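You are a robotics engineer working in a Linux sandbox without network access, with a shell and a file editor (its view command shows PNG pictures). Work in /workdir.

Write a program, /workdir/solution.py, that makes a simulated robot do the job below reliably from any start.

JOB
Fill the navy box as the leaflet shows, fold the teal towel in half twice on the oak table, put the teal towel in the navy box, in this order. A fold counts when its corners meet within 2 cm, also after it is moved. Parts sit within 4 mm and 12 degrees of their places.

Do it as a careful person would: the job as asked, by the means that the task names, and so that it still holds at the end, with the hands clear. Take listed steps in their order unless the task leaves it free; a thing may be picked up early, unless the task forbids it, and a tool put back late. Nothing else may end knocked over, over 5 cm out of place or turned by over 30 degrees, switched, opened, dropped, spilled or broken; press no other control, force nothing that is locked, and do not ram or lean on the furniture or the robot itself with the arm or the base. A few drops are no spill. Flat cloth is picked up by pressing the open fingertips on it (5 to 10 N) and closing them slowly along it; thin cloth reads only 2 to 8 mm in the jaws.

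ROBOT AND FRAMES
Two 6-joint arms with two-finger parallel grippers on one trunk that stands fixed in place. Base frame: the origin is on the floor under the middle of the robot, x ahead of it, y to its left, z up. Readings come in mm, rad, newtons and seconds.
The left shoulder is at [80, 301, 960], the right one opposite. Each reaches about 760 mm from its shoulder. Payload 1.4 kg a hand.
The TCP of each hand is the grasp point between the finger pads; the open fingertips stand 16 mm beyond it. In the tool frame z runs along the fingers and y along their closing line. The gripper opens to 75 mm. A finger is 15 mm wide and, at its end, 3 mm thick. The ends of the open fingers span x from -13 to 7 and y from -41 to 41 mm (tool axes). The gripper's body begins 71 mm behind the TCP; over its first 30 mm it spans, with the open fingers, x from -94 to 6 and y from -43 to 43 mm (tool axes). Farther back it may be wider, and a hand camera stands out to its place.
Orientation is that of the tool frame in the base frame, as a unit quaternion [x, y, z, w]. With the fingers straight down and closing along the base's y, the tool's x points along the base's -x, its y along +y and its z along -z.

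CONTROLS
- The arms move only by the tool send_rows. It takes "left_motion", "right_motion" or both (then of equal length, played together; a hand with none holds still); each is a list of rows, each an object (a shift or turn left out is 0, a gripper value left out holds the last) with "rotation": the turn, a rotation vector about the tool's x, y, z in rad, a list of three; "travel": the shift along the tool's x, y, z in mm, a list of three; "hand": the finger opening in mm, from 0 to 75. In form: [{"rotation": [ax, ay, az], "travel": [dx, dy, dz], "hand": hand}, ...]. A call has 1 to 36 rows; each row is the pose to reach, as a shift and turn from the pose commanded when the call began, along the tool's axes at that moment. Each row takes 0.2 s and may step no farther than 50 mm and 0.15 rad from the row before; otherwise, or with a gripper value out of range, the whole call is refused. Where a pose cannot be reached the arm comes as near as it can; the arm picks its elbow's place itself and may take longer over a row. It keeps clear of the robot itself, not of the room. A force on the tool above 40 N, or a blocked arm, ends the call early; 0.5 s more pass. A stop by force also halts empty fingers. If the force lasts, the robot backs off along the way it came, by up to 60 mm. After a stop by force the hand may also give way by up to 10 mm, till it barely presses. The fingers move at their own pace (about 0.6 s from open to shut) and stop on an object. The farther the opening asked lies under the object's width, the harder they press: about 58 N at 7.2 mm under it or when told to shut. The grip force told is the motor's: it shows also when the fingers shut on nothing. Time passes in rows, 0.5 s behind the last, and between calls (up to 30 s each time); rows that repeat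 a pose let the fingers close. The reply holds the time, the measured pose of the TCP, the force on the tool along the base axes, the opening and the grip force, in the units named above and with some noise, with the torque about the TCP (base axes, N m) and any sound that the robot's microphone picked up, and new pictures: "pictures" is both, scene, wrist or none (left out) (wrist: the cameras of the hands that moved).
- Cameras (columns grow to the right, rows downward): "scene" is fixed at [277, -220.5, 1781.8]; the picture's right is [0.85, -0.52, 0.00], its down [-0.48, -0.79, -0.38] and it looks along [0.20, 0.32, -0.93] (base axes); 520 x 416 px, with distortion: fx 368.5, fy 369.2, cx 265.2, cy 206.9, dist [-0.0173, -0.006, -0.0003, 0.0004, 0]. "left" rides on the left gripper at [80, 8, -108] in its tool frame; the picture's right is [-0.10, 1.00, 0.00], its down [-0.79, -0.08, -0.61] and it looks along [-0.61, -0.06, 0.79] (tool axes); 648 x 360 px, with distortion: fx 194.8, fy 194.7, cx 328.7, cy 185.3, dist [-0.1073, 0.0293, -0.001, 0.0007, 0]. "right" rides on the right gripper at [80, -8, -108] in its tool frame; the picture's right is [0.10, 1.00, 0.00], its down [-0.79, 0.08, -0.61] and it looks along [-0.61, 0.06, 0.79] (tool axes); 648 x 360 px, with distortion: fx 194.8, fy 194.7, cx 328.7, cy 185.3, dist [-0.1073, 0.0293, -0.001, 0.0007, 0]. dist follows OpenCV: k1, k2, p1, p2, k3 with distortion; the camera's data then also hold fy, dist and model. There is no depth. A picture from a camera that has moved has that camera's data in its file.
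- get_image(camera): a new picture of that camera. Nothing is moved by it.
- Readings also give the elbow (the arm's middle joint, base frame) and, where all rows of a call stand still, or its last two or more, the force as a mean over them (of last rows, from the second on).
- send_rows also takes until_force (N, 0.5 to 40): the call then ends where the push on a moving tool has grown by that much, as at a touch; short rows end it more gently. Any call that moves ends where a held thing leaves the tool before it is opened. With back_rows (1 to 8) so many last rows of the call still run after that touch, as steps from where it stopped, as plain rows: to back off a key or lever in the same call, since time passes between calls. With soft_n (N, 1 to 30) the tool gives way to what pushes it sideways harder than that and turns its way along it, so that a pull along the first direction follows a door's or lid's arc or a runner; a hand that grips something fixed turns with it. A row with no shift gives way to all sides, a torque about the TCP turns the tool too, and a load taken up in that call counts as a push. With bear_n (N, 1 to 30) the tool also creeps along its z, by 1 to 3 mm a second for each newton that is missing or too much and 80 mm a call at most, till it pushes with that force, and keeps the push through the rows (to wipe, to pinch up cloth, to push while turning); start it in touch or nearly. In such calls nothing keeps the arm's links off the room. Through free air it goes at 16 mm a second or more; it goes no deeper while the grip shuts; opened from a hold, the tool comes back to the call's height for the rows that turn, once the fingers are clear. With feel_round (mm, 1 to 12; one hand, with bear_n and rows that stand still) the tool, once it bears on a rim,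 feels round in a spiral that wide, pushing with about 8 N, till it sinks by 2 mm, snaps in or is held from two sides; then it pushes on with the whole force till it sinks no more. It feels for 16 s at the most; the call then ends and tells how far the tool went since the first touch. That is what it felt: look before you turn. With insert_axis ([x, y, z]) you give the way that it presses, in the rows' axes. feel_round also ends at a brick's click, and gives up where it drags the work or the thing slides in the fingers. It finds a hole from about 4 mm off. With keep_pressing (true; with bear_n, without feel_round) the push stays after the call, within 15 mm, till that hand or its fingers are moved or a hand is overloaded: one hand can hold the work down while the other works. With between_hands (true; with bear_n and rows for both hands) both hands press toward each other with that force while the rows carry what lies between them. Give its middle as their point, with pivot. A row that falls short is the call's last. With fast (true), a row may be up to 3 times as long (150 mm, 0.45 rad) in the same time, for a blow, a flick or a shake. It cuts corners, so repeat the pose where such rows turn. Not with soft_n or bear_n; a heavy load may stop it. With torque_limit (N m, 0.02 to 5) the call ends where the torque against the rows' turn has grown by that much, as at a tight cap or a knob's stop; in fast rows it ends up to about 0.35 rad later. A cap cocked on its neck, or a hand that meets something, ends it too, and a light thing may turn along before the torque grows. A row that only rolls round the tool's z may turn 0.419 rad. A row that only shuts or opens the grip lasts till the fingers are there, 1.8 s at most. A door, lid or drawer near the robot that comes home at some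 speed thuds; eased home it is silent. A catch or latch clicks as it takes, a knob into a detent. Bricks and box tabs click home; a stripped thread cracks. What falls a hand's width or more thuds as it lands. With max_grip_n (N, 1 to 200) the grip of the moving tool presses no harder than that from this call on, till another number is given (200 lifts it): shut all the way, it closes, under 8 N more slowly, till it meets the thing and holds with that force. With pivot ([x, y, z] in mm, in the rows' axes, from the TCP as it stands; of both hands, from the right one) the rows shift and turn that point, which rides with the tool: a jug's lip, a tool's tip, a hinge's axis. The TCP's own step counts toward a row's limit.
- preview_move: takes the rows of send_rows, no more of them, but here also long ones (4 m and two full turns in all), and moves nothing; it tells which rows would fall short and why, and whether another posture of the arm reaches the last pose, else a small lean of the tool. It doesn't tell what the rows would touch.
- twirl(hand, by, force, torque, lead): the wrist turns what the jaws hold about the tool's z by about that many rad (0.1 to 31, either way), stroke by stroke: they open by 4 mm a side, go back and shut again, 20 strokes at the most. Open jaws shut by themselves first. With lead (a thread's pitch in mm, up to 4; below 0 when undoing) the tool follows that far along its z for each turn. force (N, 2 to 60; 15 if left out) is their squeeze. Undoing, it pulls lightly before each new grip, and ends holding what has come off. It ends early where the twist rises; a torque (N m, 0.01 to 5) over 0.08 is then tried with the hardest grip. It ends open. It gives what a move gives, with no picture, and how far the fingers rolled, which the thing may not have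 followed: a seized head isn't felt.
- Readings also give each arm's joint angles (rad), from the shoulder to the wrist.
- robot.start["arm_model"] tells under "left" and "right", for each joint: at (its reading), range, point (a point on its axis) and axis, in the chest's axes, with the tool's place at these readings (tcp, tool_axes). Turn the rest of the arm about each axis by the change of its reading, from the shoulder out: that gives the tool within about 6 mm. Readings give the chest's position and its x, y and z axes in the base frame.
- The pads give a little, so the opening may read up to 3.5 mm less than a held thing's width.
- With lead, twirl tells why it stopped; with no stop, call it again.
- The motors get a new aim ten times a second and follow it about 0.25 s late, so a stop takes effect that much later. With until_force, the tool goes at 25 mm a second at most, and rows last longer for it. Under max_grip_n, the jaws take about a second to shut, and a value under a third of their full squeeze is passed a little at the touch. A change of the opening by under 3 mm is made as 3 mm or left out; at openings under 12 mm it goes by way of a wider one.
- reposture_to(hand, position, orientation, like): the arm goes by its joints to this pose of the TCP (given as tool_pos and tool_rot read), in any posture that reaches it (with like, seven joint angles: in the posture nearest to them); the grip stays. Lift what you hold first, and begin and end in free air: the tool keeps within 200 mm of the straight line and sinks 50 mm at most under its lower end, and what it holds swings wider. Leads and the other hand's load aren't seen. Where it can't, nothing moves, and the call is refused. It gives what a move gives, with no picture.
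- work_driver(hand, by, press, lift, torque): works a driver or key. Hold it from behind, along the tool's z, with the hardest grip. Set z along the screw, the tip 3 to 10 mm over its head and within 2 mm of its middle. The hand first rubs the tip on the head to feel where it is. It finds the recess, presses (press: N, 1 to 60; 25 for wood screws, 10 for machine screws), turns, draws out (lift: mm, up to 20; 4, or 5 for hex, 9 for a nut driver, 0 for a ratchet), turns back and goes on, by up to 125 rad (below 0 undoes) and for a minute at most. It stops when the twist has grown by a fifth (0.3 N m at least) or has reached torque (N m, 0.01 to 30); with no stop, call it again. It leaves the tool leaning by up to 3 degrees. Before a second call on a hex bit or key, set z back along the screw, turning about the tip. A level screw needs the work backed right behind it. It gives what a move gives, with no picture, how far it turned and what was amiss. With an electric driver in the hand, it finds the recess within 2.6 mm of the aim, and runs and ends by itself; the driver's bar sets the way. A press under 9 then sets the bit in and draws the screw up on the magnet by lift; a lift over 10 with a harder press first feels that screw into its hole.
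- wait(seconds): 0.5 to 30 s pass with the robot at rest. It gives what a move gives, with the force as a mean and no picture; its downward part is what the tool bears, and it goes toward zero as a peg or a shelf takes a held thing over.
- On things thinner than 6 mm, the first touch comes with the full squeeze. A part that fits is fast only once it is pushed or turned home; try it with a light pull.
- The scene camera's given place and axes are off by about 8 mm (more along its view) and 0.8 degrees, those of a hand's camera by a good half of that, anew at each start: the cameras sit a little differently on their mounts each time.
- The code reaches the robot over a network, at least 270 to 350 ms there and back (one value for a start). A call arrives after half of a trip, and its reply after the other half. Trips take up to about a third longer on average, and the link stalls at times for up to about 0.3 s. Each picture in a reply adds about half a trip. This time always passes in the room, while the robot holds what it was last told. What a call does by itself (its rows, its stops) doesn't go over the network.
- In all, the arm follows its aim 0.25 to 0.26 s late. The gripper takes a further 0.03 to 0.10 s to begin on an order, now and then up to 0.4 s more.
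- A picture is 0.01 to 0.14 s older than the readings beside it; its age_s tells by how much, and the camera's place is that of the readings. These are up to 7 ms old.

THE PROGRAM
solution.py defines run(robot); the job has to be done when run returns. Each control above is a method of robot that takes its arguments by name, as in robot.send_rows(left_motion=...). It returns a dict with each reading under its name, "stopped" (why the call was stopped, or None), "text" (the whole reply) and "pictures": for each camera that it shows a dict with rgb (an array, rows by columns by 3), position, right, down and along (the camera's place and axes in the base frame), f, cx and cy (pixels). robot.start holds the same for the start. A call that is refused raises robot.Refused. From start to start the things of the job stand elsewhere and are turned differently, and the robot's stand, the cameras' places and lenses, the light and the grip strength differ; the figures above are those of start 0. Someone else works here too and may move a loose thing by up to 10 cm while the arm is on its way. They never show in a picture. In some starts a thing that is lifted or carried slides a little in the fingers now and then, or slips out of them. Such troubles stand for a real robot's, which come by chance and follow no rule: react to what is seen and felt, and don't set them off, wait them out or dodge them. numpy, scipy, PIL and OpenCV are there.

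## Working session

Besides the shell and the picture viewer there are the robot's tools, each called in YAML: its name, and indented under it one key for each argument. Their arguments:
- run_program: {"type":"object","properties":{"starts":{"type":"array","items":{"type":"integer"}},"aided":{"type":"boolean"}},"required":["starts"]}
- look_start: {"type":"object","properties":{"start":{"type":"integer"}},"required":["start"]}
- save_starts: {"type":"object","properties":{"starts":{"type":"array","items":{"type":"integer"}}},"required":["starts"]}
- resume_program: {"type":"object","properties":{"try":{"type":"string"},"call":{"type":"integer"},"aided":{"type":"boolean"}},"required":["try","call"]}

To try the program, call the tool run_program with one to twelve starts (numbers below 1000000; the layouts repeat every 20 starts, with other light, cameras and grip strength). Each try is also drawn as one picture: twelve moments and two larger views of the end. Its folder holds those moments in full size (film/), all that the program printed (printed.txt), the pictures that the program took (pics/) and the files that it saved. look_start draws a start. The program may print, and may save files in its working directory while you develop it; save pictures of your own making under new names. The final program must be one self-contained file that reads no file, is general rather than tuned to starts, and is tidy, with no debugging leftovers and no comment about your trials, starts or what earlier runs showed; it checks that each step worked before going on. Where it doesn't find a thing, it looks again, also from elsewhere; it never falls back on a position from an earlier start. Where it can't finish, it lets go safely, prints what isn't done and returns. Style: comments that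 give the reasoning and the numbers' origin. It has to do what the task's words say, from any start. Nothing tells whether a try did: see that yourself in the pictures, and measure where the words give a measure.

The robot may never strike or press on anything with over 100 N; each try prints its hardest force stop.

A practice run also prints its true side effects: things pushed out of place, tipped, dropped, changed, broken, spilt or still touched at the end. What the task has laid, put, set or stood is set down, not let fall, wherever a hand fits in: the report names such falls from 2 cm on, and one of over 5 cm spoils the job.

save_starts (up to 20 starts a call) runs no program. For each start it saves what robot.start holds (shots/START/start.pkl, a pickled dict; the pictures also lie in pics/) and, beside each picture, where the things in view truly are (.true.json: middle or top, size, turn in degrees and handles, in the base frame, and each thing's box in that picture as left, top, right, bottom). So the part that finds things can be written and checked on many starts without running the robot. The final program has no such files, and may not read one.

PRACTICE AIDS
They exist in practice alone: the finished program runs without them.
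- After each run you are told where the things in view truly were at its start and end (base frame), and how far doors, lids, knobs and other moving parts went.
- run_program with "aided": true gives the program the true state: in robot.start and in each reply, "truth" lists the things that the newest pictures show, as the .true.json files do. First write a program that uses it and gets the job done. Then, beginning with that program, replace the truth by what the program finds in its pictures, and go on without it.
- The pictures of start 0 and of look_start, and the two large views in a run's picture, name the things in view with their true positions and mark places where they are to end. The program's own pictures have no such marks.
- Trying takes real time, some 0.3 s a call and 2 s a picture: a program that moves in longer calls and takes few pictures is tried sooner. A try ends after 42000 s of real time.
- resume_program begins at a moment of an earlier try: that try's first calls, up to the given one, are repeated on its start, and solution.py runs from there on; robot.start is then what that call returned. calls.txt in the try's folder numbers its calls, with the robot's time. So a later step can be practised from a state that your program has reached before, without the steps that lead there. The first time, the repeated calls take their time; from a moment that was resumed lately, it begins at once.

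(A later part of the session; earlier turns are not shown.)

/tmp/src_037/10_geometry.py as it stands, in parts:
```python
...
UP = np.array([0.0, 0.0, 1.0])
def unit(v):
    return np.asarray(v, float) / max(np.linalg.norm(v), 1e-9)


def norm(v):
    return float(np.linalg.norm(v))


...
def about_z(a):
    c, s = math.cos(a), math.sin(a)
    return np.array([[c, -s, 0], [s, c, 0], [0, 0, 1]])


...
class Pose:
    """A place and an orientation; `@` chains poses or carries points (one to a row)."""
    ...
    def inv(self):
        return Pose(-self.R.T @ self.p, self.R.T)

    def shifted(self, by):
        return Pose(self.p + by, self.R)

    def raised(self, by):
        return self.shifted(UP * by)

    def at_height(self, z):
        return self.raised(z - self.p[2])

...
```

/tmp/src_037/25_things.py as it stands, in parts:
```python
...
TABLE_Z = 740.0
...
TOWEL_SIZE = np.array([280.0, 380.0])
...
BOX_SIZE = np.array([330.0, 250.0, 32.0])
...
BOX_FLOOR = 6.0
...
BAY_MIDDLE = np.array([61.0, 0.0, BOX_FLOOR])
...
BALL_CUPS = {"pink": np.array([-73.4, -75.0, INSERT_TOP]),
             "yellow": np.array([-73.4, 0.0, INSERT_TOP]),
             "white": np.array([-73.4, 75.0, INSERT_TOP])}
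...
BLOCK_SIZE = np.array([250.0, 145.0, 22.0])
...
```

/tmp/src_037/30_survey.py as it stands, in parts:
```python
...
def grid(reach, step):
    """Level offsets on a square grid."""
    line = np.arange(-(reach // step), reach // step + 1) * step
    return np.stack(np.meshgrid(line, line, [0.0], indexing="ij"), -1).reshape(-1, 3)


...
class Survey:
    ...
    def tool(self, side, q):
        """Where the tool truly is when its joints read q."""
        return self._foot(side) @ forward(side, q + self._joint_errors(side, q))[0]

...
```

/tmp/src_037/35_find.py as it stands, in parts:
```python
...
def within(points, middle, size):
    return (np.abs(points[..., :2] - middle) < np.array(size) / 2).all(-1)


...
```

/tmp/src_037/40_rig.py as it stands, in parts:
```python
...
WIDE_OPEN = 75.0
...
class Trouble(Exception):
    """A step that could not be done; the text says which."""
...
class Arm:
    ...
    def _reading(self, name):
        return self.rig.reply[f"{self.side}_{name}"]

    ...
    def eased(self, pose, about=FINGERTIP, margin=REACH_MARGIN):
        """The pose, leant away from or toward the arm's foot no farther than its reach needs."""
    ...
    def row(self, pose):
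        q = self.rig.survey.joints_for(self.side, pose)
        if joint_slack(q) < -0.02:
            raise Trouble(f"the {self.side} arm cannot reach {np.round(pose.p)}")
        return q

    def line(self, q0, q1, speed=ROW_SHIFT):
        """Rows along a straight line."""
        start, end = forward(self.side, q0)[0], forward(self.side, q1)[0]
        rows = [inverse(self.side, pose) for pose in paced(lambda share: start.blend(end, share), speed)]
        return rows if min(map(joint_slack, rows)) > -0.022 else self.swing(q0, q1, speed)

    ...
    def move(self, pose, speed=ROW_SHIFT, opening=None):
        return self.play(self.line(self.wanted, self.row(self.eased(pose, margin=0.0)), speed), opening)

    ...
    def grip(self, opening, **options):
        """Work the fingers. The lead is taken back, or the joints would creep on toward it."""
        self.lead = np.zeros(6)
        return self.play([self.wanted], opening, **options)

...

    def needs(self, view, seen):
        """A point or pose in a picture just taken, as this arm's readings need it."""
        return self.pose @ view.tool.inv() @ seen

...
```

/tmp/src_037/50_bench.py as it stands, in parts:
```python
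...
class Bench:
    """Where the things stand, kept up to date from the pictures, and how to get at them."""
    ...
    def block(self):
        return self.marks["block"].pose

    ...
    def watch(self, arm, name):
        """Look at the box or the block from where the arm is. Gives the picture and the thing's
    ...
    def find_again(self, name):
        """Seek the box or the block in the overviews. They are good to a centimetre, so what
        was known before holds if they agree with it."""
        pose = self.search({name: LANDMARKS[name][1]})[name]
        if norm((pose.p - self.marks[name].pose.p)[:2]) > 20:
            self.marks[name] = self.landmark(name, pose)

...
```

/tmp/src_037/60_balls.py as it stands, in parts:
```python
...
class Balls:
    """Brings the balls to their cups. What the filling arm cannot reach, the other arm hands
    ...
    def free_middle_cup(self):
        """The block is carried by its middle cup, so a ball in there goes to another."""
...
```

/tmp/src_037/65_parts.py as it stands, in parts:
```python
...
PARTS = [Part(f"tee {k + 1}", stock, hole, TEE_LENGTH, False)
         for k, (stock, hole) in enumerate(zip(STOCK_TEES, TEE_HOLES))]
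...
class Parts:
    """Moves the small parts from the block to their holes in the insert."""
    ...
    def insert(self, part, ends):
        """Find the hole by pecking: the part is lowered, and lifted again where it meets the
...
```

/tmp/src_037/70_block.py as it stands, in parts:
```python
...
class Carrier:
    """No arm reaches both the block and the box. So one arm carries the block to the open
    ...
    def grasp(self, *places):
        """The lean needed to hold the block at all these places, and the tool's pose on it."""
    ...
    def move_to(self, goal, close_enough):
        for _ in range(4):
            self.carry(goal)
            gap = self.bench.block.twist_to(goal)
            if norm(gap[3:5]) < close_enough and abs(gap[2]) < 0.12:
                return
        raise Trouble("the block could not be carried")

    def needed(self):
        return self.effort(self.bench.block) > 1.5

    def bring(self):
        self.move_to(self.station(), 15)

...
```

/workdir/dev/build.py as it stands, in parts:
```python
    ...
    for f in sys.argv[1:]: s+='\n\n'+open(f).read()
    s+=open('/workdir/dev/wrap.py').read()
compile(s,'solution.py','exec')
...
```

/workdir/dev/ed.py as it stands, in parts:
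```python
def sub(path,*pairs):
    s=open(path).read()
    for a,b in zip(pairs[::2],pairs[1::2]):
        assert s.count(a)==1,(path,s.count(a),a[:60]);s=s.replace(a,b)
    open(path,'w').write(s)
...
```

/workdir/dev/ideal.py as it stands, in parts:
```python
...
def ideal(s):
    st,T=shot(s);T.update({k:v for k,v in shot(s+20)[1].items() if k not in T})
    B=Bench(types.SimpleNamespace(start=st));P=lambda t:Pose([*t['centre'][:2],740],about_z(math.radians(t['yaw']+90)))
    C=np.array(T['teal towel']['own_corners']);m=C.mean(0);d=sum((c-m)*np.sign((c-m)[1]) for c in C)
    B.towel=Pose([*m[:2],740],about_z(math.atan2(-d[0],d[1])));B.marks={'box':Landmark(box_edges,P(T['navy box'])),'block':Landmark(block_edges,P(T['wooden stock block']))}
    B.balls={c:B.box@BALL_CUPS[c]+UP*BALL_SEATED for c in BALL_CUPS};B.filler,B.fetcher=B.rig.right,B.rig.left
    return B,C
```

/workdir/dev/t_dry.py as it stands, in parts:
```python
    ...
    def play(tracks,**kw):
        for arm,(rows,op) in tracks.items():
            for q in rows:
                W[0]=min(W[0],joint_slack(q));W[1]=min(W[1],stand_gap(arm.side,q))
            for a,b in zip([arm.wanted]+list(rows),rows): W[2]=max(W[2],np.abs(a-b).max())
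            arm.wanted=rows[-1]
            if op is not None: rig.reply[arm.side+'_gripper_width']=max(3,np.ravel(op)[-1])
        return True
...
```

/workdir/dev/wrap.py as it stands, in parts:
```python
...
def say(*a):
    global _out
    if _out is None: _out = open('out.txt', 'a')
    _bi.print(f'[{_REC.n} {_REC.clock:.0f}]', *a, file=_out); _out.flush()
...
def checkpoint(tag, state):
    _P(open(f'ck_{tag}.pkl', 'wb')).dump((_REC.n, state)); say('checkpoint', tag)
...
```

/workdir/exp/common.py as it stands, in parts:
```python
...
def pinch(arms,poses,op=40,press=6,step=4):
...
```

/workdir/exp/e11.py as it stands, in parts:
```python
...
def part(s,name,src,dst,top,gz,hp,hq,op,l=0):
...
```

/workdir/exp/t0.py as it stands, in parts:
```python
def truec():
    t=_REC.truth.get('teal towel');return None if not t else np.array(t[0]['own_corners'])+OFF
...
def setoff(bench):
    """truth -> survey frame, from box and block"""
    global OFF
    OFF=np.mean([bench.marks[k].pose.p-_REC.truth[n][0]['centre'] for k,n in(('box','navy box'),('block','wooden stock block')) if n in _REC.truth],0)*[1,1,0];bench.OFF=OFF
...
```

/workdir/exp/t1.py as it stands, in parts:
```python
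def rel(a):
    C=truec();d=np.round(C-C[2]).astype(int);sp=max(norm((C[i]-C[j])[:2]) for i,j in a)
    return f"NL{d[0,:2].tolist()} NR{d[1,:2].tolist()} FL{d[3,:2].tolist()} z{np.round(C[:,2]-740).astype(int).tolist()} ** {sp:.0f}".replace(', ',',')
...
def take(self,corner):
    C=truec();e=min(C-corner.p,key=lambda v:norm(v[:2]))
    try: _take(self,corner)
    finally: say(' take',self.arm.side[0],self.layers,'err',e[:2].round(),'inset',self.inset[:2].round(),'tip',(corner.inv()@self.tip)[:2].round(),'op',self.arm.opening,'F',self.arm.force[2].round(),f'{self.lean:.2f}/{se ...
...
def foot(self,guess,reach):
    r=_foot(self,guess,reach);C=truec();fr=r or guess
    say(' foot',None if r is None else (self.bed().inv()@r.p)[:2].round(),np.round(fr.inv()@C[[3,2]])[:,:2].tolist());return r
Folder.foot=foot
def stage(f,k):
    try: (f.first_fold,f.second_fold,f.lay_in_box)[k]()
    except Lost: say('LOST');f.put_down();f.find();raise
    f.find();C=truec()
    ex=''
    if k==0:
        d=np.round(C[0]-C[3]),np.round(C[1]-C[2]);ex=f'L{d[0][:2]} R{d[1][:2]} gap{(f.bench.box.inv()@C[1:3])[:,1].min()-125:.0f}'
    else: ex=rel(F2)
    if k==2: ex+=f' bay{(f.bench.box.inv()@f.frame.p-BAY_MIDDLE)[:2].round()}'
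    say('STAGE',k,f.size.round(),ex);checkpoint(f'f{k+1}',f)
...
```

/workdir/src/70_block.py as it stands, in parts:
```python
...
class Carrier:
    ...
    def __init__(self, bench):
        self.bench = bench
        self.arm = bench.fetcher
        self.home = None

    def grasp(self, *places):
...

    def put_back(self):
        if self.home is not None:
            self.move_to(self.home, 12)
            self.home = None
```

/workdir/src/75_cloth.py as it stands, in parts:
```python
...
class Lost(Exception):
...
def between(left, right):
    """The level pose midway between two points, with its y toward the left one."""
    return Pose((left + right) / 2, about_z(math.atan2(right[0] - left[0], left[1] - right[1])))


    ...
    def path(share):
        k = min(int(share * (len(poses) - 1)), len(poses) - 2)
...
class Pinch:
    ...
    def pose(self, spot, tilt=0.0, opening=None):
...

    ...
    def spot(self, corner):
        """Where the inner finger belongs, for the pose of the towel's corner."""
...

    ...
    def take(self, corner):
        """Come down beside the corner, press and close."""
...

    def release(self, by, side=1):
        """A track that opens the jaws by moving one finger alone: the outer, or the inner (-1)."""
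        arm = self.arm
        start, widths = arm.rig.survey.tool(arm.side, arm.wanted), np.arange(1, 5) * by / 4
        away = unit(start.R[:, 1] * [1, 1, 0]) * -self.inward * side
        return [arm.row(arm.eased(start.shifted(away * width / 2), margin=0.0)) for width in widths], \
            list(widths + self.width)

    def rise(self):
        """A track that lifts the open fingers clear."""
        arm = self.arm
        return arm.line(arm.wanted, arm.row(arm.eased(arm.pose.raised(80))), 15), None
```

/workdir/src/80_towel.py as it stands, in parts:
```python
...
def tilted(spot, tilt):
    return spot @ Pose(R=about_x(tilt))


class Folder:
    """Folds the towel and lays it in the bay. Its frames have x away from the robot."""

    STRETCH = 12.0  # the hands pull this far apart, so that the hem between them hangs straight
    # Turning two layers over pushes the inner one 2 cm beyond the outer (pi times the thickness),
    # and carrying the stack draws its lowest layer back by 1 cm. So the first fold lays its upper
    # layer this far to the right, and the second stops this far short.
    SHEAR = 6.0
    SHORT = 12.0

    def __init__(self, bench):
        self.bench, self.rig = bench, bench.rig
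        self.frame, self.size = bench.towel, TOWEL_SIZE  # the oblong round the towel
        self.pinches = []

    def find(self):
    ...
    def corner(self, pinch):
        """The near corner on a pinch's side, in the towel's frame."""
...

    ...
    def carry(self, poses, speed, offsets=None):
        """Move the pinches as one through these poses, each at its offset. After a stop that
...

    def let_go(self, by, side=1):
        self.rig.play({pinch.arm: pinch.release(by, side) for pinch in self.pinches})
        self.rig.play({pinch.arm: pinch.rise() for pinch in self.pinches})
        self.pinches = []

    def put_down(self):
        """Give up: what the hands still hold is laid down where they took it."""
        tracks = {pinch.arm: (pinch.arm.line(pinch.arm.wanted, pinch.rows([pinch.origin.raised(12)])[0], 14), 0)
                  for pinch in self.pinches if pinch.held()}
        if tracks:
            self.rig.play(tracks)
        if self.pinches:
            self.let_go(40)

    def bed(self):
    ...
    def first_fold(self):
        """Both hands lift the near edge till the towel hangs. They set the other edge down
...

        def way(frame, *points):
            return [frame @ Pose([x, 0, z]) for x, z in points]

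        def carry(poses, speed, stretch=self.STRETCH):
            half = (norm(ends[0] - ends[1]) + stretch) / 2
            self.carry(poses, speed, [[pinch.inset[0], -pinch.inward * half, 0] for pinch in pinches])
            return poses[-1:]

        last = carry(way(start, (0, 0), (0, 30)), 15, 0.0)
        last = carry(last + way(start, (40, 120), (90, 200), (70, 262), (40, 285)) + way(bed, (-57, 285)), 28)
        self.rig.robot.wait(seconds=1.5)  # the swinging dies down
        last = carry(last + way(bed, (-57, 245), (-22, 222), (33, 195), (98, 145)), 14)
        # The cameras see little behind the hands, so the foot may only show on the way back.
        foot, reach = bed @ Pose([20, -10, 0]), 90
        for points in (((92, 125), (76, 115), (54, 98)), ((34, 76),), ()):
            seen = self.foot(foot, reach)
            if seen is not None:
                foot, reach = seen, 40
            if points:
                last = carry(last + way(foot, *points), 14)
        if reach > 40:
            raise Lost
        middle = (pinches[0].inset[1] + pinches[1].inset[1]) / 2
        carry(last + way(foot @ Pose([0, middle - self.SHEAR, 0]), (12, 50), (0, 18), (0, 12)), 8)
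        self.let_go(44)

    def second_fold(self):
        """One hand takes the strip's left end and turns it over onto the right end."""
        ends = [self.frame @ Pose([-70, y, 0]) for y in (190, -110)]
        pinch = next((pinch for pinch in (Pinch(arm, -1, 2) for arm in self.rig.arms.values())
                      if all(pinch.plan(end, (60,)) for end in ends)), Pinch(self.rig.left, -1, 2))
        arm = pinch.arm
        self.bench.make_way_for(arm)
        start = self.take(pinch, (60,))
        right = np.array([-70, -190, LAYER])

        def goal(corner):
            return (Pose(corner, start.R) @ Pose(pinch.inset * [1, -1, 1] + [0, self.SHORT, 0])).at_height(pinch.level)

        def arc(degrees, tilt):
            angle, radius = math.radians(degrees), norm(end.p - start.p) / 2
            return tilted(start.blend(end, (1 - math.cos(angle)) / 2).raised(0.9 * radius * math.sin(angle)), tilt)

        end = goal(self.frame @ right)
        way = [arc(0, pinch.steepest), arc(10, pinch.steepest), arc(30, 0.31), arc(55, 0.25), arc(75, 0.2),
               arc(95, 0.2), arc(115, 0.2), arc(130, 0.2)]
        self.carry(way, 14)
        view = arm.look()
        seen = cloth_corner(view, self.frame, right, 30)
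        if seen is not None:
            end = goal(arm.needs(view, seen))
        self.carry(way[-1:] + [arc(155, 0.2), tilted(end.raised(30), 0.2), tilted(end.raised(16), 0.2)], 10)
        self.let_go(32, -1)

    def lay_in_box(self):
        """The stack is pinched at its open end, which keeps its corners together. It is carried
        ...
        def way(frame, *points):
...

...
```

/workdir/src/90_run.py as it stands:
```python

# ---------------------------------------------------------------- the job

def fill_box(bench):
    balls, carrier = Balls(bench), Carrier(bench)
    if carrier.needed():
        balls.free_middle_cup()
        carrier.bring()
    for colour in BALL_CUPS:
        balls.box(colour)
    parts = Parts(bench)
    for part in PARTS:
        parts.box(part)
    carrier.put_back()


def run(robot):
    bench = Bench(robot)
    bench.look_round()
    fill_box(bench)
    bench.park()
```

```bash
cd /workdir; cat src/60_balls.py src/65_parts.py; cat exp/trace.py exp/r.py dev/rep.py
```

```text
# ---------------------------------------------------------------- the balls

# A ball is held near the fingertips, which then stay 3 mm over the rim of a cup.
BALL_IN_HAND = np.array([-1.0, 0.0, 8.5])
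BALL_OPENING = 64.0
BALL_GRIP = 40.0  # N


def ball_axes(arm, middle, room=lambda pose: 20.0):
    """The tool axes that take a ball most nearly from above and with most room, and their
    cost; None if it is out of reach."""
    best = (math.inf, None)
    for lean in np.radians(np.arange(0, 58, 4)):
        for heading in np.radians([0, 15, -15, 30, -30, 50, -50, 70, -70, 90, -90]):
            cost = lean + 0.1 * abs(heading)
            R = hand_axes(arm.bearing(middle) + heading, lean)
            pose = holding(middle, R, BALL_IN_HAND)
            if cost < best[0] and min(arm.slack(pose), arm.slack(pose.raised(45))) > REACH_MARGIN:
                cost += max(0, 8 - room(pose)) * 0.08
                if cost < best[0]:
                    best = (cost, R)
    return best


class Balls:
    """Brings the balls to their cups. What the filling arm cannot reach, the other arm hands
    over by way of a cup of the block."""

    def __init__(self, bench):
        self.bench = bench

    def axes(self, arm, colour, middle):
        return ball_axes(arm, middle, partial(self.bench.room, opening=BALL_OPENING, but=colour))

    def lies_in(self, colour, cup):
        return norm((self.bench.balls[colour] - cup)[:2]) < 16

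    def free_block_cups(self):
        return [cup for cup in BLOCK_CUPS
                if not any(self.lies_in(colour, self.bench.block @ cup) for colour in self.bench.balls)]

    def look_again(self, arm, colour):
        """Update a ball's place: from the hand if it is still about, else from the overviews.
        Gives the place as this arm's readings need it, if the hand saw it."""
        bench, ball = self.bench, self.bench.balls[colour]
        in_block = any(self.lies_in(colour, bench.block @ cup) for cup in BLOCK_CUPS)
        view, block = bench.watch(arm, "block") if in_block else (arm.look(), None)
        found = find_ball(view, colour, ball, 45)
        if found is None:
            found = find_ball(view, colour, np.r_[ball[:2], TABLE_Z + BALL_R], 150)
        if found is None:
            bench.balls.update(bench.search({colour: partial(find_ball, colour=colour)}))
            return None
        bench.balls[colour] = bench.resting(found, view.pose.p)
        # Without a landmark, the arm's own height is less sure than the ball's distance.
        return arm.needs(view, found if block is None else bench.balls[colour])

    def held(self, arm):
        return 36 < arm.opening < 47

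    def pick(self, arm, colour):
        bench = self.bench
        bench.make_way_for(arm)
        middle = bench.balls[colour]
        R = self.axes(arm, colour, middle)[1]
        if R is None:
            raise Trouble(f"the {colour} ball lies out of reach")
        arm.travel(holding(middle, R, BALL_IN_HAND).raised(48), BALL_OPENING)
        found = self.look_again(arm, colour)
        if found is None or norm(found - middle) > 18:
            return False
        grasp = holding(found, R, BALL_IN_HAND)
        arm.move(grasp.raised(32), 12)
        found = self.look_again(arm, colour)
        if found is None or norm(found - middle) > 22:
            return False
        # A leaning finger reaches lower with its front corner, so it stays that much higher.
        grasp = holding(found, R, BALL_IN_HAND).raised(5 * norm(R[:2, 2]))
        if arm.approach(arm.eased(grasp, BALL_IN_HAND, 0.0), 8, 3.0):
            arm.grip(0, max_grip_n=BALL_GRIP)
            if self.held(arm) and arm.move(grasp.raised(30), 12) and self.held(arm):
                return True
        arm.move(grasp.raised(45), 15, BALL_OPENING)
        return False

    def put(self, arm, colour, name, cup):
        """Set the held ball into a cup of the box or the block."""
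        bench = self.bench
        seat = cup + UP * BALL_SEATED

        def pose_for(thing):
            R = self.axes(arm, colour, thing @ seat)[1]
            if R is None:
                raise Trouble(f"the {name} stands out of reach")
            return holding(thing @ seat, R, BALL_IN_HAND)

        view, here = bench.visit(arm, name, lambda thing: pose_for(thing).raised(55), 0, SAFE_Z + 10)
        if here is not None and self.held(arm):
            # The ball may have slid in the fingers; the picture tells where it is now.
            seen = find_ball(view, colour, view.tool @ BALL_IN_HAND, 12)
            slid = np.zeros(3) if seen is None else seen - view.tool @ BALL_IN_HAND
            rest = holding(here @ seat - slid, arm.pose.R, BALL_IN_HAND)
            rest = arm.eased(rest, BALL_IN_HAND)
            arm.play(arm.line(arm.wanted, arm.row(rest.raised(10)), 14)
                     + arm.line(arm.row(rest.raised(10)), arm.row(rest.raised(1)), 4))
            arm.grip(58)
            arm.move(rest.raised(55), 18, 58)
        elif self.held(arm):
            return self.put(arm, colour, name, cup)
        else:
            arm.grip(BALL_OPENING)
        bench.balls[colour] = bench.marks[name].pose @ seat
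        self.look_again(arm, colour)

    def free_middle_cup(self):
        """The block is carried by its middle cup, so a ball in there goes to another."""
        bench = self.bench
        for _ in range(4):
            in_way = [colour for colour in bench.balls if self.lies_in(colour, bench.block @ BLOCK_CUPS[1])]
            if not in_way:
                return
            if not self.free_block_cups():
                break
            cup = self.free_block_cups()[0]
            if self.pick(bench.fetcher, in_way[0]):
                self.put(bench.fetcher, in_way[0], "block", cup)
        raise Trouble("cannot free the block's middle cup")

    def box(self, colour):
        bench, cup = self.bench, BALL_CUPS[colour]
        for _ in range(9):
            if self.lies_in(colour, bench.box @ cup):
                return
            own, other = (self.axes(arm, colour, bench.balls[colour])[0] for arm in (bench.filler, bench.fetcher))
            relayed = any(self.lies_in(colour, bench.block @ seat) for seat in BLOCK_CUPS)
            if own < math.inf and (relayed or own < max(other, 0.7)):
                if self.pick(bench.filler, colour):
                    self.put(bench.filler, colour, "box", cup)
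            else:
                relay = min(self.free_block_cups(), key=lambda seat: sum(
                    ball_axes(arm, bench.block @ seat)[0] for arm in (bench.filler, bench.fetcher)))
                if self.pick(bench.fetcher, colour):
                    self.put(bench.fetcher, colour, "block", relay)
        raise Trouble(f"the {colour} ball is not in its cup")


# ---------------------------------------------------------------- tees, repairer and marker

FLOOR = 6.0  # the height of the holes' floors, alike in the block and in the insert
PART_OPENING = 26.0
TEE_LENGTH = 70.0


class Part:
    """A part with its hole in the block and in the box. A flat one is held by its faces.
    Its key point is its top; that of the marker, a disc, is its middle."""

    def __init__(self, name, stock, slot, length, flat, disc=False):
        self.name, self.stock, self.slot, self.length, self.flat, self.disc = name, stock, slot, length, flat, disc
        self.width = 4.0 if flat else 12.0
        # The pads take the upper 17 mm of a part; that leaves them 5 mm over the insert.
        self.in_hand = np.array([-1.5, 0.0, 21.0 if disc else -1.0])

    def key(self, hole):
        return np.array([hole[0], hole[1], FLOOR + (self.length / 2 if self.disc else self.length)])

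    def axes(self, arm, block, box):
        """The cost and the tool axes (block frame, box frame) for taking and placing it; None
        if there are none. To stay upright, all but the disc need one and the same lean."""
        def ways(thing, hole):
            point = thing @ self.key(hole)
            headings = np.radians([90, -90]) if self.flat else arm.bearing(point) - thing.yaw + np.radians([0, 30, -30])
            for lean in np.radians([0, -6, 6, -12, 12, -18, 18, 24, 30, 36]):
                for heading in headings:
                    pose = holding(point, thing.R @ hand_axes(heading, lean), self.in_hand)
                    if min(arm.slack(pose), arm.slack(pose.raised(35))) > REACH_MARGIN:
                        yield heading, lean

        # A flat part turned about is as good, but left as it stood if that costs little.
        options = [((abs(take[1]) + abs(place[1])) / 2 + 0.2 * (self.flat and take[0] != place[0]), take, place)
                   for take, place in itertools.product(ways(block, self.stock), ways(box, self.slot))
                   if self.disc or take[1] == place[1]]
        if not options:
            return math.inf, None, None
        cost, take, place = min(options, key=lambda option: option[0])
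        return cost, hand_axes(*take), hand_axes(*place)


PARTS = [Part(f"tee {k + 1}", stock, hole, TEE_LENGTH, False)
         for k, (stock, hole) in enumerate(zip(STOCK_TEES, TEE_HOLES))]
PARTS += [Part("pitch repairer", STOCK_REPAIRER, REPAIRER_SLOT, 72.0, True),
          Part("ball marker", STOCK_MARKER, MARKER_SLOT, 40.0, True, disc=True)]


def tee_head(view, near, reach):
    """The middle of a tee's top face, within reach of a point at its height, or None. Seen from
    above, the head is a disc 12 mm wide that is much redder than what lies round it."""
    spots = near - UP * 2 + grid(reach, 0.5)
    disc, ring = np.vstack([circle(2, 5), circle(4.5, 12)]), circle(8, 16)
    inner, outer = (view.colours(view.project(spots[:, None] + offsets @ facing(view, near)))
                    for offsets in (disc, ring))
    inner, outer = (np.log((rgb[..., 0] + 4) / (rgb[..., 1] + 4)) for rgb in (inner, outer))
    score = np.minimum(inner, 0.8).mean(1) - np.clip(outer, 0.25, 0.8).mean(1)
    best = (score > score.max() - 0.015) & (np.linalg.norm(spots - spots[score.argmax()], axis=1) < 5)
    return spots[best].mean(0) + UP * 2 if score.max() > 0.18 else None


def tee_tip(view, top, tip):
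    """Follow a held tee's shaft over the insert to its end. Gives that pixel, or None."""
    start, end = view.project([top, tip])
    along = unit(end - start) * view.scale(tip)
    side = np.array([-along[1], along[0]])
    # A strip of the picture round the supposed tip, in steps of 0.2 mm, with the shaft lengthwise.
    ahead, aside = np.arange(-26, 32, 0.2), np.arange(-14, 14.1, 0.2)
    strip = view.colours(end + ahead[:, None, None] * along + aside[:, None] * side)
    ground = is_green(strip)
    if ground.mean() < 0.3:
        return None
    red, green, _ = channels(strip)
    # The first measure is zero on the insert, lit or shaded, and in a hole; the second is zero
    # on the tee (its green is 0.6 of its red), so that a lit side does not shift the outline.
    orange = red - np.median(red[ground] / green[ground]) * green
    cover = 1 - (green - 0.6 * red) / np.median((green - 0.6 * red)[ground])
    # The end has 10 mm of shaft behind it and none ahead of it or beside it.
    behind, front = (ndimage.uniform_filter(orange, (size, 20), origin=(origin, 0), mode="nearest")
                     for size, origin in ((51, 25), (21, -10)))
    beside = np.maximum(np.roll(behind, 28, 1), np.roll(behind, -28, 1))
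    score = (behind - front - beside)[60:-25, 28:-28]
    row, column = np.add(np.unravel_index(score.argmax(), score.shape), (60, 28))
    profile = orange[row - 30:row + 20, column - 5:column + 6].mean(1)
    if score.max() < 12 or profile[-1] > profile[:12].mean() / 2:
        return None
    across = np.median(cover[row - 50:row - 10, column - 28:column + 29], 0)
    middle = aside[column - 28:column + 29][across > across.max() / 2].mean()
    last = row - 30 + np.flatnonzero(profile > profile[:12].mean() / 2)[-1]
    return end + ahead[last] * along + middle * side


def tip_in_hand(view, top, tip):
    """A tee swivels on its head between the pads. Gives its tip anew, in the tool's frame."""
    pixel = tee_tip(view, *(view.tool @ [top, tip]))
    if pixel is None:
        return tip
    ray, head = view.rays(pixel), view.tool @ top - view.pose.p
    beyond = math.sqrt(max(norm(tip - top) ** 2 - norm(np.cross(ray, head)) ** 2, 0))
    return view.tool.inv() @ (view.pose.p + ray * (ray @ head + beyond))


class Parts:
    """Moves the small parts from the block to their holes in the insert."""

    # Where a flat part is tried if it does not go in: across its slot, then also along it.
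    NUDGES = [(0, 0), (0, 0), (0.9, 0), (-0.9, 0), (0, 1.5), (0, -1.5), (1.8, 0), (-1.8, 0),
              (0.9, 2), (-0.9, -2), (0.9, -2), (-0.9, 2), (0, 3.5), (0, -3.5), (2.7, 0), (-2.7, 0)]

    def __init__(self, bench):
        self.bench = bench
        self.arm = bench.filler

    def held(self, part):
        return max(part.width - 4, 1.0) < self.arm.opening < part.width + 2

    def take(self, part):
        """Draw a part from the block. Gives its two ends in the tool's frame, or None."""
        bench, arm = self.bench, self.arm

        def above(block):
            R = part.axes(arm, block, bench.box)[1]
            if R is None:
                raise Trouble(f"the {part.name} stands out of reach")
            return block @ holding(part.key(part.stock), R, part.in_hand).raised(32)

        view, here = bench.visit(arm, "block", above, PART_OPENING, SAFE_Z + 10)
        if here is None:
            return None
        R, key = above(here).R, part.key(part.stock)
        # A tee leans in its hole, so that its head may be 5 mm off, or far more after a slip.
        # It is sighted until it shows midway between the fingers, which then hide none of it.
        for _ in range(0 if part.flat else 3):
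            head = tee_head(view, bench.block @ key, 8)
            head = tee_head(view, bench.block @ key, 22) if head is None else head
            if head is None:
                return None
            key = bench.block.inv() @ head
            if abs((view.tool.inv() @ head)[1]) < 4:
                break
            arm.move(holding(here @ key, R, part.in_hand).raised(32), 8)
            view, seen = bench.watch(arm, "block")
            here = seen or here
        grasp = holding(here @ key, R, part.in_hand)
        if arm.approach(grasp, 8):
            ends = arm.pose.inv() @ (here @ [key, [part.stock[0], part.stock[1], FLOOR]])
            ends[:, 1] = 0  # the pads bring it into their middle plane
            arm.grip(0, max_grip_n=200)
            if (self.held(part) and arm.move(grasp.raised(18), 5) and arm.move(grasp.raised(35), 12)
                    and self.held(part)):
                return ends
        arm.grip(PART_OPENING)
        arm.move(grasp.raised(35), 12)
        return None

    def insert(self, part, ends):
        """Find the hole by pecking: the part is lowered, and lifted again where it meets the
        insert, so that it is never dragged. Tells whether it went home."""
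        bench, arm = self.bench, self.arm
        top, tip = ends

        def above(box):
            R = part.axes(arm, bench.block, box)[2]
            if R is None:
                raise Trouble("the box stands out of reach")
            return holding(box @ part.slot, box.R @ R, lowest(R)).raised(16)

        def lowest(R):
            return top - R.T @ UP * part.length / 2 if part.disc else tip

        view, here = bench.visit(arm, "box", above, 0, TABLE_Z + 100 + part.length)
        if here is None:
            return False
        R = above(here).R
        tip = lowest(R) if part.flat else tip_in_hand(view, top, tip)
        offset = np.zeros(3)  # where the hand lands, less where it is sent
        for across, along in self.NUDGES:
            if not self.held(part):
                return False
            askew = np.cross(R @ unit(tip - top), -UP)
            if not part.flat and norm(askew) > 0.025:
                R = arm.eased(holding(bench.box @ part.slot, turn(askew) @ R, tip), tip).R
            nudge = np.array([across, along, 0]) * (1 if part.flat else 0.6)
            entry = holding(bench.box @ (part.slot + nudge) - offset, R, tip)
            if self.peck(entry, tip):
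                return True
            view, here = bench.watch(arm, "box")
            if here is None:
                return False
            # The part now stands on the insert, so the picture tells exactly where its end is.
            landed = (view.tool @ tip - entry @ tip) * [1, 1, 0]
            offset = landed if norm(landed - offset) < 5 else offset
            pixel = None if part.flat else tee_tip(view, *(view.tool @ [top, tip]))
            end = view.tool @ tip if pixel is None else view.on_level(pixel, TABLE_Z + INSERT_TOP)
            tip = view.tool.inv() @ np.r_[end[:2], TABLE_Z + INSERT_TOP]
            self.miss = bench.box.inv() @ end - part.slot
        return False

    def peck(self, entry, tip):
        """Lower a part's tip through the entry, as long as it goes freely. Tells whether it is home.

        Friction and play leave the hand a millimetre or two off, according to the way each joint
        last moved. So every joint backs off first, and comes in the way that it will go down:
        then each peck lands off by the same amount, which can be allowed for."""
        arm = self.arm
        high, low, deep = (arm.row(entry.raised(height)) for height in (14, 4, -5))
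        back = low - np.where(deep >= high, 1, -1) * np.maximum(np.abs(low - high), 0.014)
        lift = arm.row(arm.pose.raised(max(0, (entry.raised(10) @ tip - arm.pose @ tip)[2])))
        rows = arm.line(arm.wanted, lift, 8) + [back, back] + arm.line(back, low, 6) + [low]
        arm.play(rows + arm.line(low, deep, 3))
        # It goes on in stages, as the wrist would buckle under a part that stands on the rim.
        for depth, further in ((5, 11), (11, INSERT_TOP - FLOOR)):
            if (entry @ tip - arm.pose @ tip)[2] < depth - 2.5 or arm.force[2] > 4.5:
                return False
            arm.move(entry.raised(-further), 4)
        return (entry @ tip - arm.pose @ tip)[2] > 14

    def box(self, part):
        arm = self.arm
        for _ in range(3):
            ends = self.take(part)
            if ends is None:
                continue
            if not self.insert(part, ends):
                break
            arm.grip(PART_OPENING)
            arm.move(arm.pose.raised(35), 14)
            return
        raise Trouble(f"the {part.name} is not in its place")
import functools as _ft
def _brief(x):
    if isinstance(x,Pose): return f'P{np.round(x.p,1)}y{math.degrees(x.yaw):.1f}'
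    if isinstance(x,Arm): return x.side
    if isinstance(x,Part): return x.name
    if isinstance(x,View): return 'v'
    if isinstance(x,(tuple,list)): return '('+','.join(map(_brief,x))+')'
    if isinstance(x,dict): return '{'+','.join(f'{k}:{_brief(v)}' for k,v in x.items())+'}'
    if isinstance(x,np.ndarray): return str(np.round(x,1).tolist())
    if isinstance(x,float): return f'{x:.2f}'
    return 'f' if callable(x) else str(x)[:30]
def trace(cls,*names,extra=None):
    for name in names:
        def mk(f,name):
            def g(self,*a,**k):
                r=f(self,*a,**k);say(cls.__name__+'.'+name,_brief(a),'->',_brief(r),extra(self,a,r) if extra else '');return r
            return g
        setattr(cls,name,mk(getattr(cls,name),name))
def near_truth(name,p):
    ts=_REC.seen.get(name) if hasattr(_REC,'seen') else None
    if not ts: return ''
    t=min(ts,key=lambda t:norm(np.array(t['centre'])-p));return f"T{t['centre']}t{t['tilt']}z{t['foot_top_z']}"
_N={'box':'navy box','block':'wooden stock block'}
trace(Bench,'search','calibrate')
0 and trace(Bench,'watch',extra=lambda s,a,r:near_truth(_N[a[1]],np.zeros(3)))
trace(Survey,'sight_fingers')
trace(Balls,'pick','put')
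trace(Balls,'look_again',extra=lambda s,a,r:near_truth(a[1]+' gift ball',np.zeros(3)))
trace(Parts,'take','insert',extra=lambda s,a,r:f'w{s.arm.opening}')
_peck=Parts.peck
def _pk(s,entry,tip):
    m=getattr(s,'miss',None);s.miss=None;r=_peck(s,entry,tip);say('   lastmiss',_brief(m),'tip',_brief(tip),r,'at',_brief(s.arm.pose@tip-entry@tip),'F',s.arm.force);return r
Parts.peck=_pk
trace(Carrier,'station','carry','needed','in_hand',extra=lambda s,a,r:near_truth(_N['block'],np.zeros(3))+f' droop{np.round(s.arm.droop[3:])} z{s.arm.pose.p[2]:.0f}')
trace(Arm,'anchor');trace(Arm,'approach',extra=lambda s,a,r:f'{_brief(s.pose.p-a[0].p)} {s.force} droop{_brief(s.droop[3:])}')
_th=tee_head
def tee_head(v,near,reach):
    r=_th(v,near,reach);say('   head',_brief(None if r is None else r-near));return r
def run(robot):
    bench=Bench(robot);bench.look_round();say({k:_brief(m.pose) for k,m in bench.marks.items()},_brief(bench.balls));checkpoint('look',bench)
    balls,carrier=Balls(bench),Carrier(bench)
    if carrier.needed():
        balls.free_middle_cup();carrier.bring()
    checkpoint('block',(bench,carrier))
    for colour in BALL_CUPS: balls.box(colour)
    checkpoint('balls',(bench,carrier))
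    parts=Parts(bench)
    for part in PARTS: parts.box(part)
    checkpoint('parts',(bench,carrier))
    carrier.put_back();bench.park();checkpoint('filled',bench)
"""python3 dev/rep.py run: brief report per start"""
import sys,glob,re
for d in sorted(glob.glob(f'/workdir/runs/{sys.argv[1]}*')):
    T=open(d+'/out.txt').read().split('\n');o=[]
    for l in T:
        n=l[1:].split(' ')[0]
        if 'sight_fingers' in l: o.append('f'+l.split('-> ')[1].strip().replace(' ',''))
        elif 'lastmiss' in l: o.append('+' if 'True' in l else f'\n   {l[:130]}')
        elif '  ! ' in l: o.append(f'\n   {l[:110]}')
        elif 'approach' in l and 'False' in l: o.append(f'\n   {l[:130]}')
        elif ('Balls.pick' in l or 'Parts.' in l) and ('False' in l or '> None' in l): o.append(f'\n   {l[:90]}')
        elif 'Carrier.carry' in l: o.append('carry')
        elif 'Balls.put' in l: o.append('b')
        elif 'Bench.search' in l: o.append('S'+n)
        elif 'Trouble' in l and 'raise' not in l or 'Error' in l or l.startswith('NOTE') or '] NOTE' in l: o.append('\n   '+l[:160])
        elif 'checkpoint' in l: o.append(l.split()[-1]+'@'+n)
    print(d.split('/')[-1],' '.join(o))
```

```bash
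cd /workdir && python3 - <<'E'
import sys;sys.path.insert(0,'dev')
from ed import *
sub('src/65_parts.py',"            self.miss = bench.box.inv() @ end - part.slot\n","")
between('src/75_cloth.py','    def release(self, by, side=1):','    def rise(self):','''    def release(self, *steps):
        """A track that lets go. Each step gives the opening, and how far the inner finger is by
        then to have gone outward and up."""
        arm = self.arm
        start = arm.rig.survey.tool(arm.side, arm.wanted)
        away = unit(start.R[:, 1] * [1, 1, 0]) * -self.inward
        steps = np.array([(self.width, 0, 0), *steps], float)
        openings, outs, ups = np.vstack([np.linspace(a, b, 5)[1:] for a, b in zip(steps, steps[1:])]).T
        poses = [start.shifted(away * ((opening - self.width) / 2 + out) + UP * up)
                 for opening, out, up in zip(openings, outs, ups)]
        return [arm.row(arm.eased(pose, margin=0.0)) for pose in poses], openings

''')
sub('src/80_towel.py','''    def let_go(self, by, side=1):
        self.rig.play({pinch.arm: pinch.release(by, side) for pinch in self.pinches})
''','''    def let_go(self, *steps):
        self.rig.play({pinch.arm: pinch.release(*steps) for pinch in self.pinches})
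''','            self.let_go(40)\n','            self.let_go((52, 0, 0))\n',
'''(12, 50), (0, 18), (0, 12)), 8)
        self.let_go(44)
''','''(12, 50), (0, 20), (0, 14)), 8)
        # Each pinch leaves an arch that holds 12 mm of cloth; the inner fingers stroke it out.
        self.let_go((56, 0, 0), (56, 0, -7), (20, 36, -7), (30, 36, 22))
''','        self.let_go(32, -1)\n','        self.let_go((40, -32, 0))\n',
'''        def way(frame, *points):
            return [tilted(frame @ Pose([0, y, z]), tilt) for y, z, tilt in points]
''','@@@',"start = self.take(pinch, (60,))\n        end = pinch.spot(bench.box @ Pose(BAY_MIDDLE - [*TOWEL_SIZE / 4, 0])).at_height(TABLE_Z + BOX_FLOOR + 8)\n","start = self.take(pinch, (60,))\n",
'''carry(last + way(foot @ Pose([0, middle - self.SHEAR, 0]),''','''carry(last + way(foot @ Pose([0, middle - self.SHEAR, 0], about_z(-0.018)),''','SHEAR = 6.0','SHEAR = 7.0','[0, self.SHORT, 0]','[3, self.SHORT, 0]')
between('src/80_towel.py','@@@',None,'''        def way(frame, *points):
            return [tilted(frame @ Pose([0, y, z]), tilt) for y, z, tilt in points]

        last = way(start, (0, 0, pinch.steepest), (3, 30, 0.4), (30, 110, 0.26), (50, 190, 0.17))
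        self.carry(last, 14)
        for _ in range(4):
            before = bench.box
            box = bench.watch(pinch.arm, "box")[1] or before
            if len(last) == 2 and norm(box.p - before.p) < 10:
                break
            last = last[-1:] + way(self.bay(pinch, box), (124, 190, 0.17))
            self.carry(last, 20)
        self.carry(last[-1:] + way(self.bay(pinch, box), (116, 126, 0.17), (78, 96, 0.2), (25, 55, 0.24), (0, 22, 0.24)), 11)
        self.let_go((66, 0, 0))

    def bay(self, pinch, box):
        """The spot at which a pinch has the stack in the middle of the bay."""
        return pinch.spot(box @ Pose(BAY_MIDDLE - [*TOWEL_SIZE / 4, 0])).at_height(TABLE_Z + BOX_FLOOR + 8)

    def boxed(self):
        """Whether the towel's outline lies within the bay (196 by 238 mm), as far as can be seen."""
        corners = self.bench.box.inv() @ (self.frame @ (np.r_[self.size, 0] * grid(1, 1) / 2))
        return within(corners, BAY_MIDDLE[:2], (216, 258)).all()

    def finish(self):
        """The towel's outline tells which step is due, and so whether the last one worked.
        Halved, a side comes out up to 2 cm longer, for the bend and the wavy hem."""
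        for _ in range(9):
            self.find()
            halved = self.size < TOWEL_SIZE / 2 + [22, 35]
            if halved.all() and not self.boxed():
                self.bench.find_again("box")
            if self.boxed():
                return
            try:
                if halved.all():
                    self.lay_in_box()
                elif self.size[1] < TOWEL_SIZE[1] - 70:
                    raise Trouble("the towel lies crumpled")
                elif halved[0]:
                    self.second_fold()
                else:
                    self.first_fold()
            except Lost:
                pass
            finally:
                self.put_down()
        raise Trouble("the towel could not be handled")
''')
sub('src/70_block.py','''    def put_back(self):''','''    def put_aside(self):
        """Take the block off the towel, to beside its home: the hands need 7 cm at either end of
        the towel, between it and the box or the block."""
        bench = self.bench
        home = self.home or bench.block
        lack = BOX_SIZE[1] / 2 + TOWEL_SIZE[1] + 140 + BLOCK_SIZE[1] / 2 - (bench.box.inv() @ home.p)[1]
        places = [home.shifted(bench.box.R @ [x, share * max(lack, 0), 0]) for share in (1, 0.6, 0) for x in (0, -25)]
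        place = next((place for place in places if self.grasp(bench.block, place)[1]), home)
        if norm(place.p - bench.block.p) > 15:
            self.move_to(place, 15)

    def put_back(self):''','''        if self.home is not None:
            self.move_to(self.home, 12)
            self.home = None''','''        if self.home is not None:
            self.move_to(self.home, 12)''')
sub('src/40_rig.py','''    def needs(self, view, seen):''','''    def set_down(self):
        """Lower what the fingers hold till it touches, let go and rise."""
        if self._reading("finger_force") > 5:
            self.droop = np.zeros(6)
            low = self.row(self.eased(self.pose.at_height(TABLE_Z + 18)))
            self.play(self.line(self.wanted, low, 5), 0, until_force=8)
            self.grip(min(self.opening + 24, WIDE_OPEN))
            self.move(self.pose.raised(60), 15)

    def needs(self, view, seen):''')
open('src/90_run.py','w').write('''

# ---------------------------------------------------------------- the job

def steps(bench, carrier):
    """The steps in their order, each with the words for it."""
    def bring_block():
        if carrier.needed():
            Balls(bench).free_middle_cup()
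            carrier.bring()

    return ([("look round", bench.look_round), ("bring the block within reach", bring_block)]
            + [(f"box the {colour} ball", lambda colour=colour: Balls(bench).box(colour)) for colour in BALL_CUPS]
            + [(f"box {part.name}", lambda part=part: Parts(bench).box(part)) for part in PARTS]
            + [("clear the towel", carrier.put_aside),
               ("fold the towel twice and lay it in the box", lambda: Folder(bench).finish())])


def run(robot):
    bench = Bench(robot)
    carrier = Carrier(bench)
    job = steps(bench, carrier)
    tidying = [(f"empty the {side} hand", arm.set_down) for side, arm in bench.rig.arms.items()]
    tidying += [("put the block back", carrier.put_back), ("draw the arms back", bench.park)]
    undone = []
    for k, (words, step) in enumerate(job + tidying):
        # The job's steps have their order, so none is begun after one that failed.
        if undone and k < len(job):
            undone.append(words)
            continue
        try:
            step()
        except (Trouble, robot.Refused) as trouble:
            undone.append(f"{words} ({trouble})")
    print("Not done: " + "; ".join(undone) if undone else "Done.")
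''')
sub('src/70_block.py','''        self.arm = bench.fetcher
        self.home = None
''','''        self.home = None  # where the block stood before it was first taken

    @property
    def arm(self):
        return self.bench.fetcher
''')
E
cat > exp/full.py <<'E'
_steps=steps
def steps(bench,carrier):
    def wrap(w,s):
        def g():
            try: s()
            except Trouble as e: say('NOTE',w,e);raise
            if w=='look round' and _REC.truth: setoff(bench)
            tag={'look round':'look','bring the block within reach':'block','box the white ball':'balls','box ball marker':'parts','clear the towel':'filled'}.get(w)
            if tag: checkpoint(tag,(bench,carrier))
        return w,g
    return [wrap(*x) for x in _steps(bench,carrier)]
_find=Folder.find
def find(f):
    _find(f);C=truec();k=getattr(f,'k',0);f.k=k+1;ex=''
    if C is not None:
        if f.size[1]>300: ex=f'L{np.round(C[0]-C[3])[:2]} R{np.round(C[1]-C[2])[:2]} gap{(f.bench.box.inv()@C[1:3])[:,1].min()-125:.0f}' if f.size[0]<200 else ''
        else: ex=rel(F2)+(f' bay{(f.bench.box.inv()@f.frame.p-BAY_MIDDLE)[:2].round()}' if f.boxed() else '')
    say('NOTE towel',f.size.round(),ex);checkpoint(f't{k}',f)
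Folder.find=find
_pd=Folder.put_down
def pd(f):
    if f.pinches: say('NOTE put_down',[p.arm.opening for p in f.pinches])
    _pd(f)
Folder.put_down=pd
E
python3 - <<'E'
import re
s=open('/workdir/exp/t1.py').read();s=s[:s.index('def stage(')]
s=s.replace("C=truec();e=min(C-corner.p,key=lambda v:norm(v[:2]))","C=truec();e=np.zeros(3) if C is None else min(C-corner.p,key=lambda v:norm(v[:2]))").replace("np.round(fr.inv()@C[[3,2]])[:,:2].tolist())","'' if C is None else np.round(fr.inv()@C[[3,2]])[:,:2].tolist())")
open('/workdir/exp/t2.py','w').write(s)
E
sed -i "s/elif 'Balls.put' in l/elif ' take [' in l or ' take l' in l or ' take r' in l: o.append('op'+l.split(' op ')[1].split()[0])\n        elif 'Balls.put' in l/" dev/rep.py
echo 'cd /workdir && python3 dev/build.py exp/t0.py exp/t2.py exp/trace.py exp/full.py $@' > dev/b.sh; sh dev/b.sh; python3 dev/t_dry.py 7 17 19; python3 - <<'E'
import sys;sys.path.insert(0,'/workdir/dev')
from ideal import *
for s in range(20):
    B,C=ideal(s);c=Carrier(B);h=B.block;c.move_to=lambda p,e:print(s,(p.p-h.p)[:2].round(),end='; ');c.put_aside()
E
```

```text
2401 lines
0 [ 0. 60.]; 1 [ 0. 50.]; 2 [ 0. 76.]; 3 [ 0. 62.]; 4 [ 0. 68.]; 5 [ 0. 50.]; 6 [ 0. 50.]; 7 [ 0. 62.]; 8 [ 0. 54.]; 9 [ 0. 72.]; 10 [ 0. 58.]; 11 [ 0. 50.]; 12 [ 0. 70.]; 13 [ 0. 64.]; 14 [ 0. 50.]; 15 [ 0. 50.]; 16 [ 0. 50.]; 17 [ 0. 72.]; 18 [ 0. 50.]; 19 [ 0. 58.]; Traceback (most recent call last):
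  File "/workdir/dev/t_dry.py", line 23, in <module>
    try: step();o.append(f'{W[0]:5.2f},{W[1]:3.0f},{W[2]:.2f}')
         ~~~~^^
  File "/workdir/src/80_towel.py", line 195, in lay_in_box
    box = bench.watch(pinch.arm, "box")[1] or before
          ~~~~~~~~~~~^^^^^^^^^^^^^^^^^^
  File "/workdir/src/50_bench.py", line 156, in watch
    sighting = mark.spot(view, balls=balls) or mark.spot(view, 24, balls=balls)
               ~~~~~~~~~^^^^^^^^^^^^^^^^^^^
  File "/workdir/src/30_survey.py", line 19, in spot
    outline, contrast = self.edges(self.pose.inv() @ view.pose.p)
                                                     ^^^^^^^^^
AttributeError: 'NoneType' object has no attribute 'pose'
```

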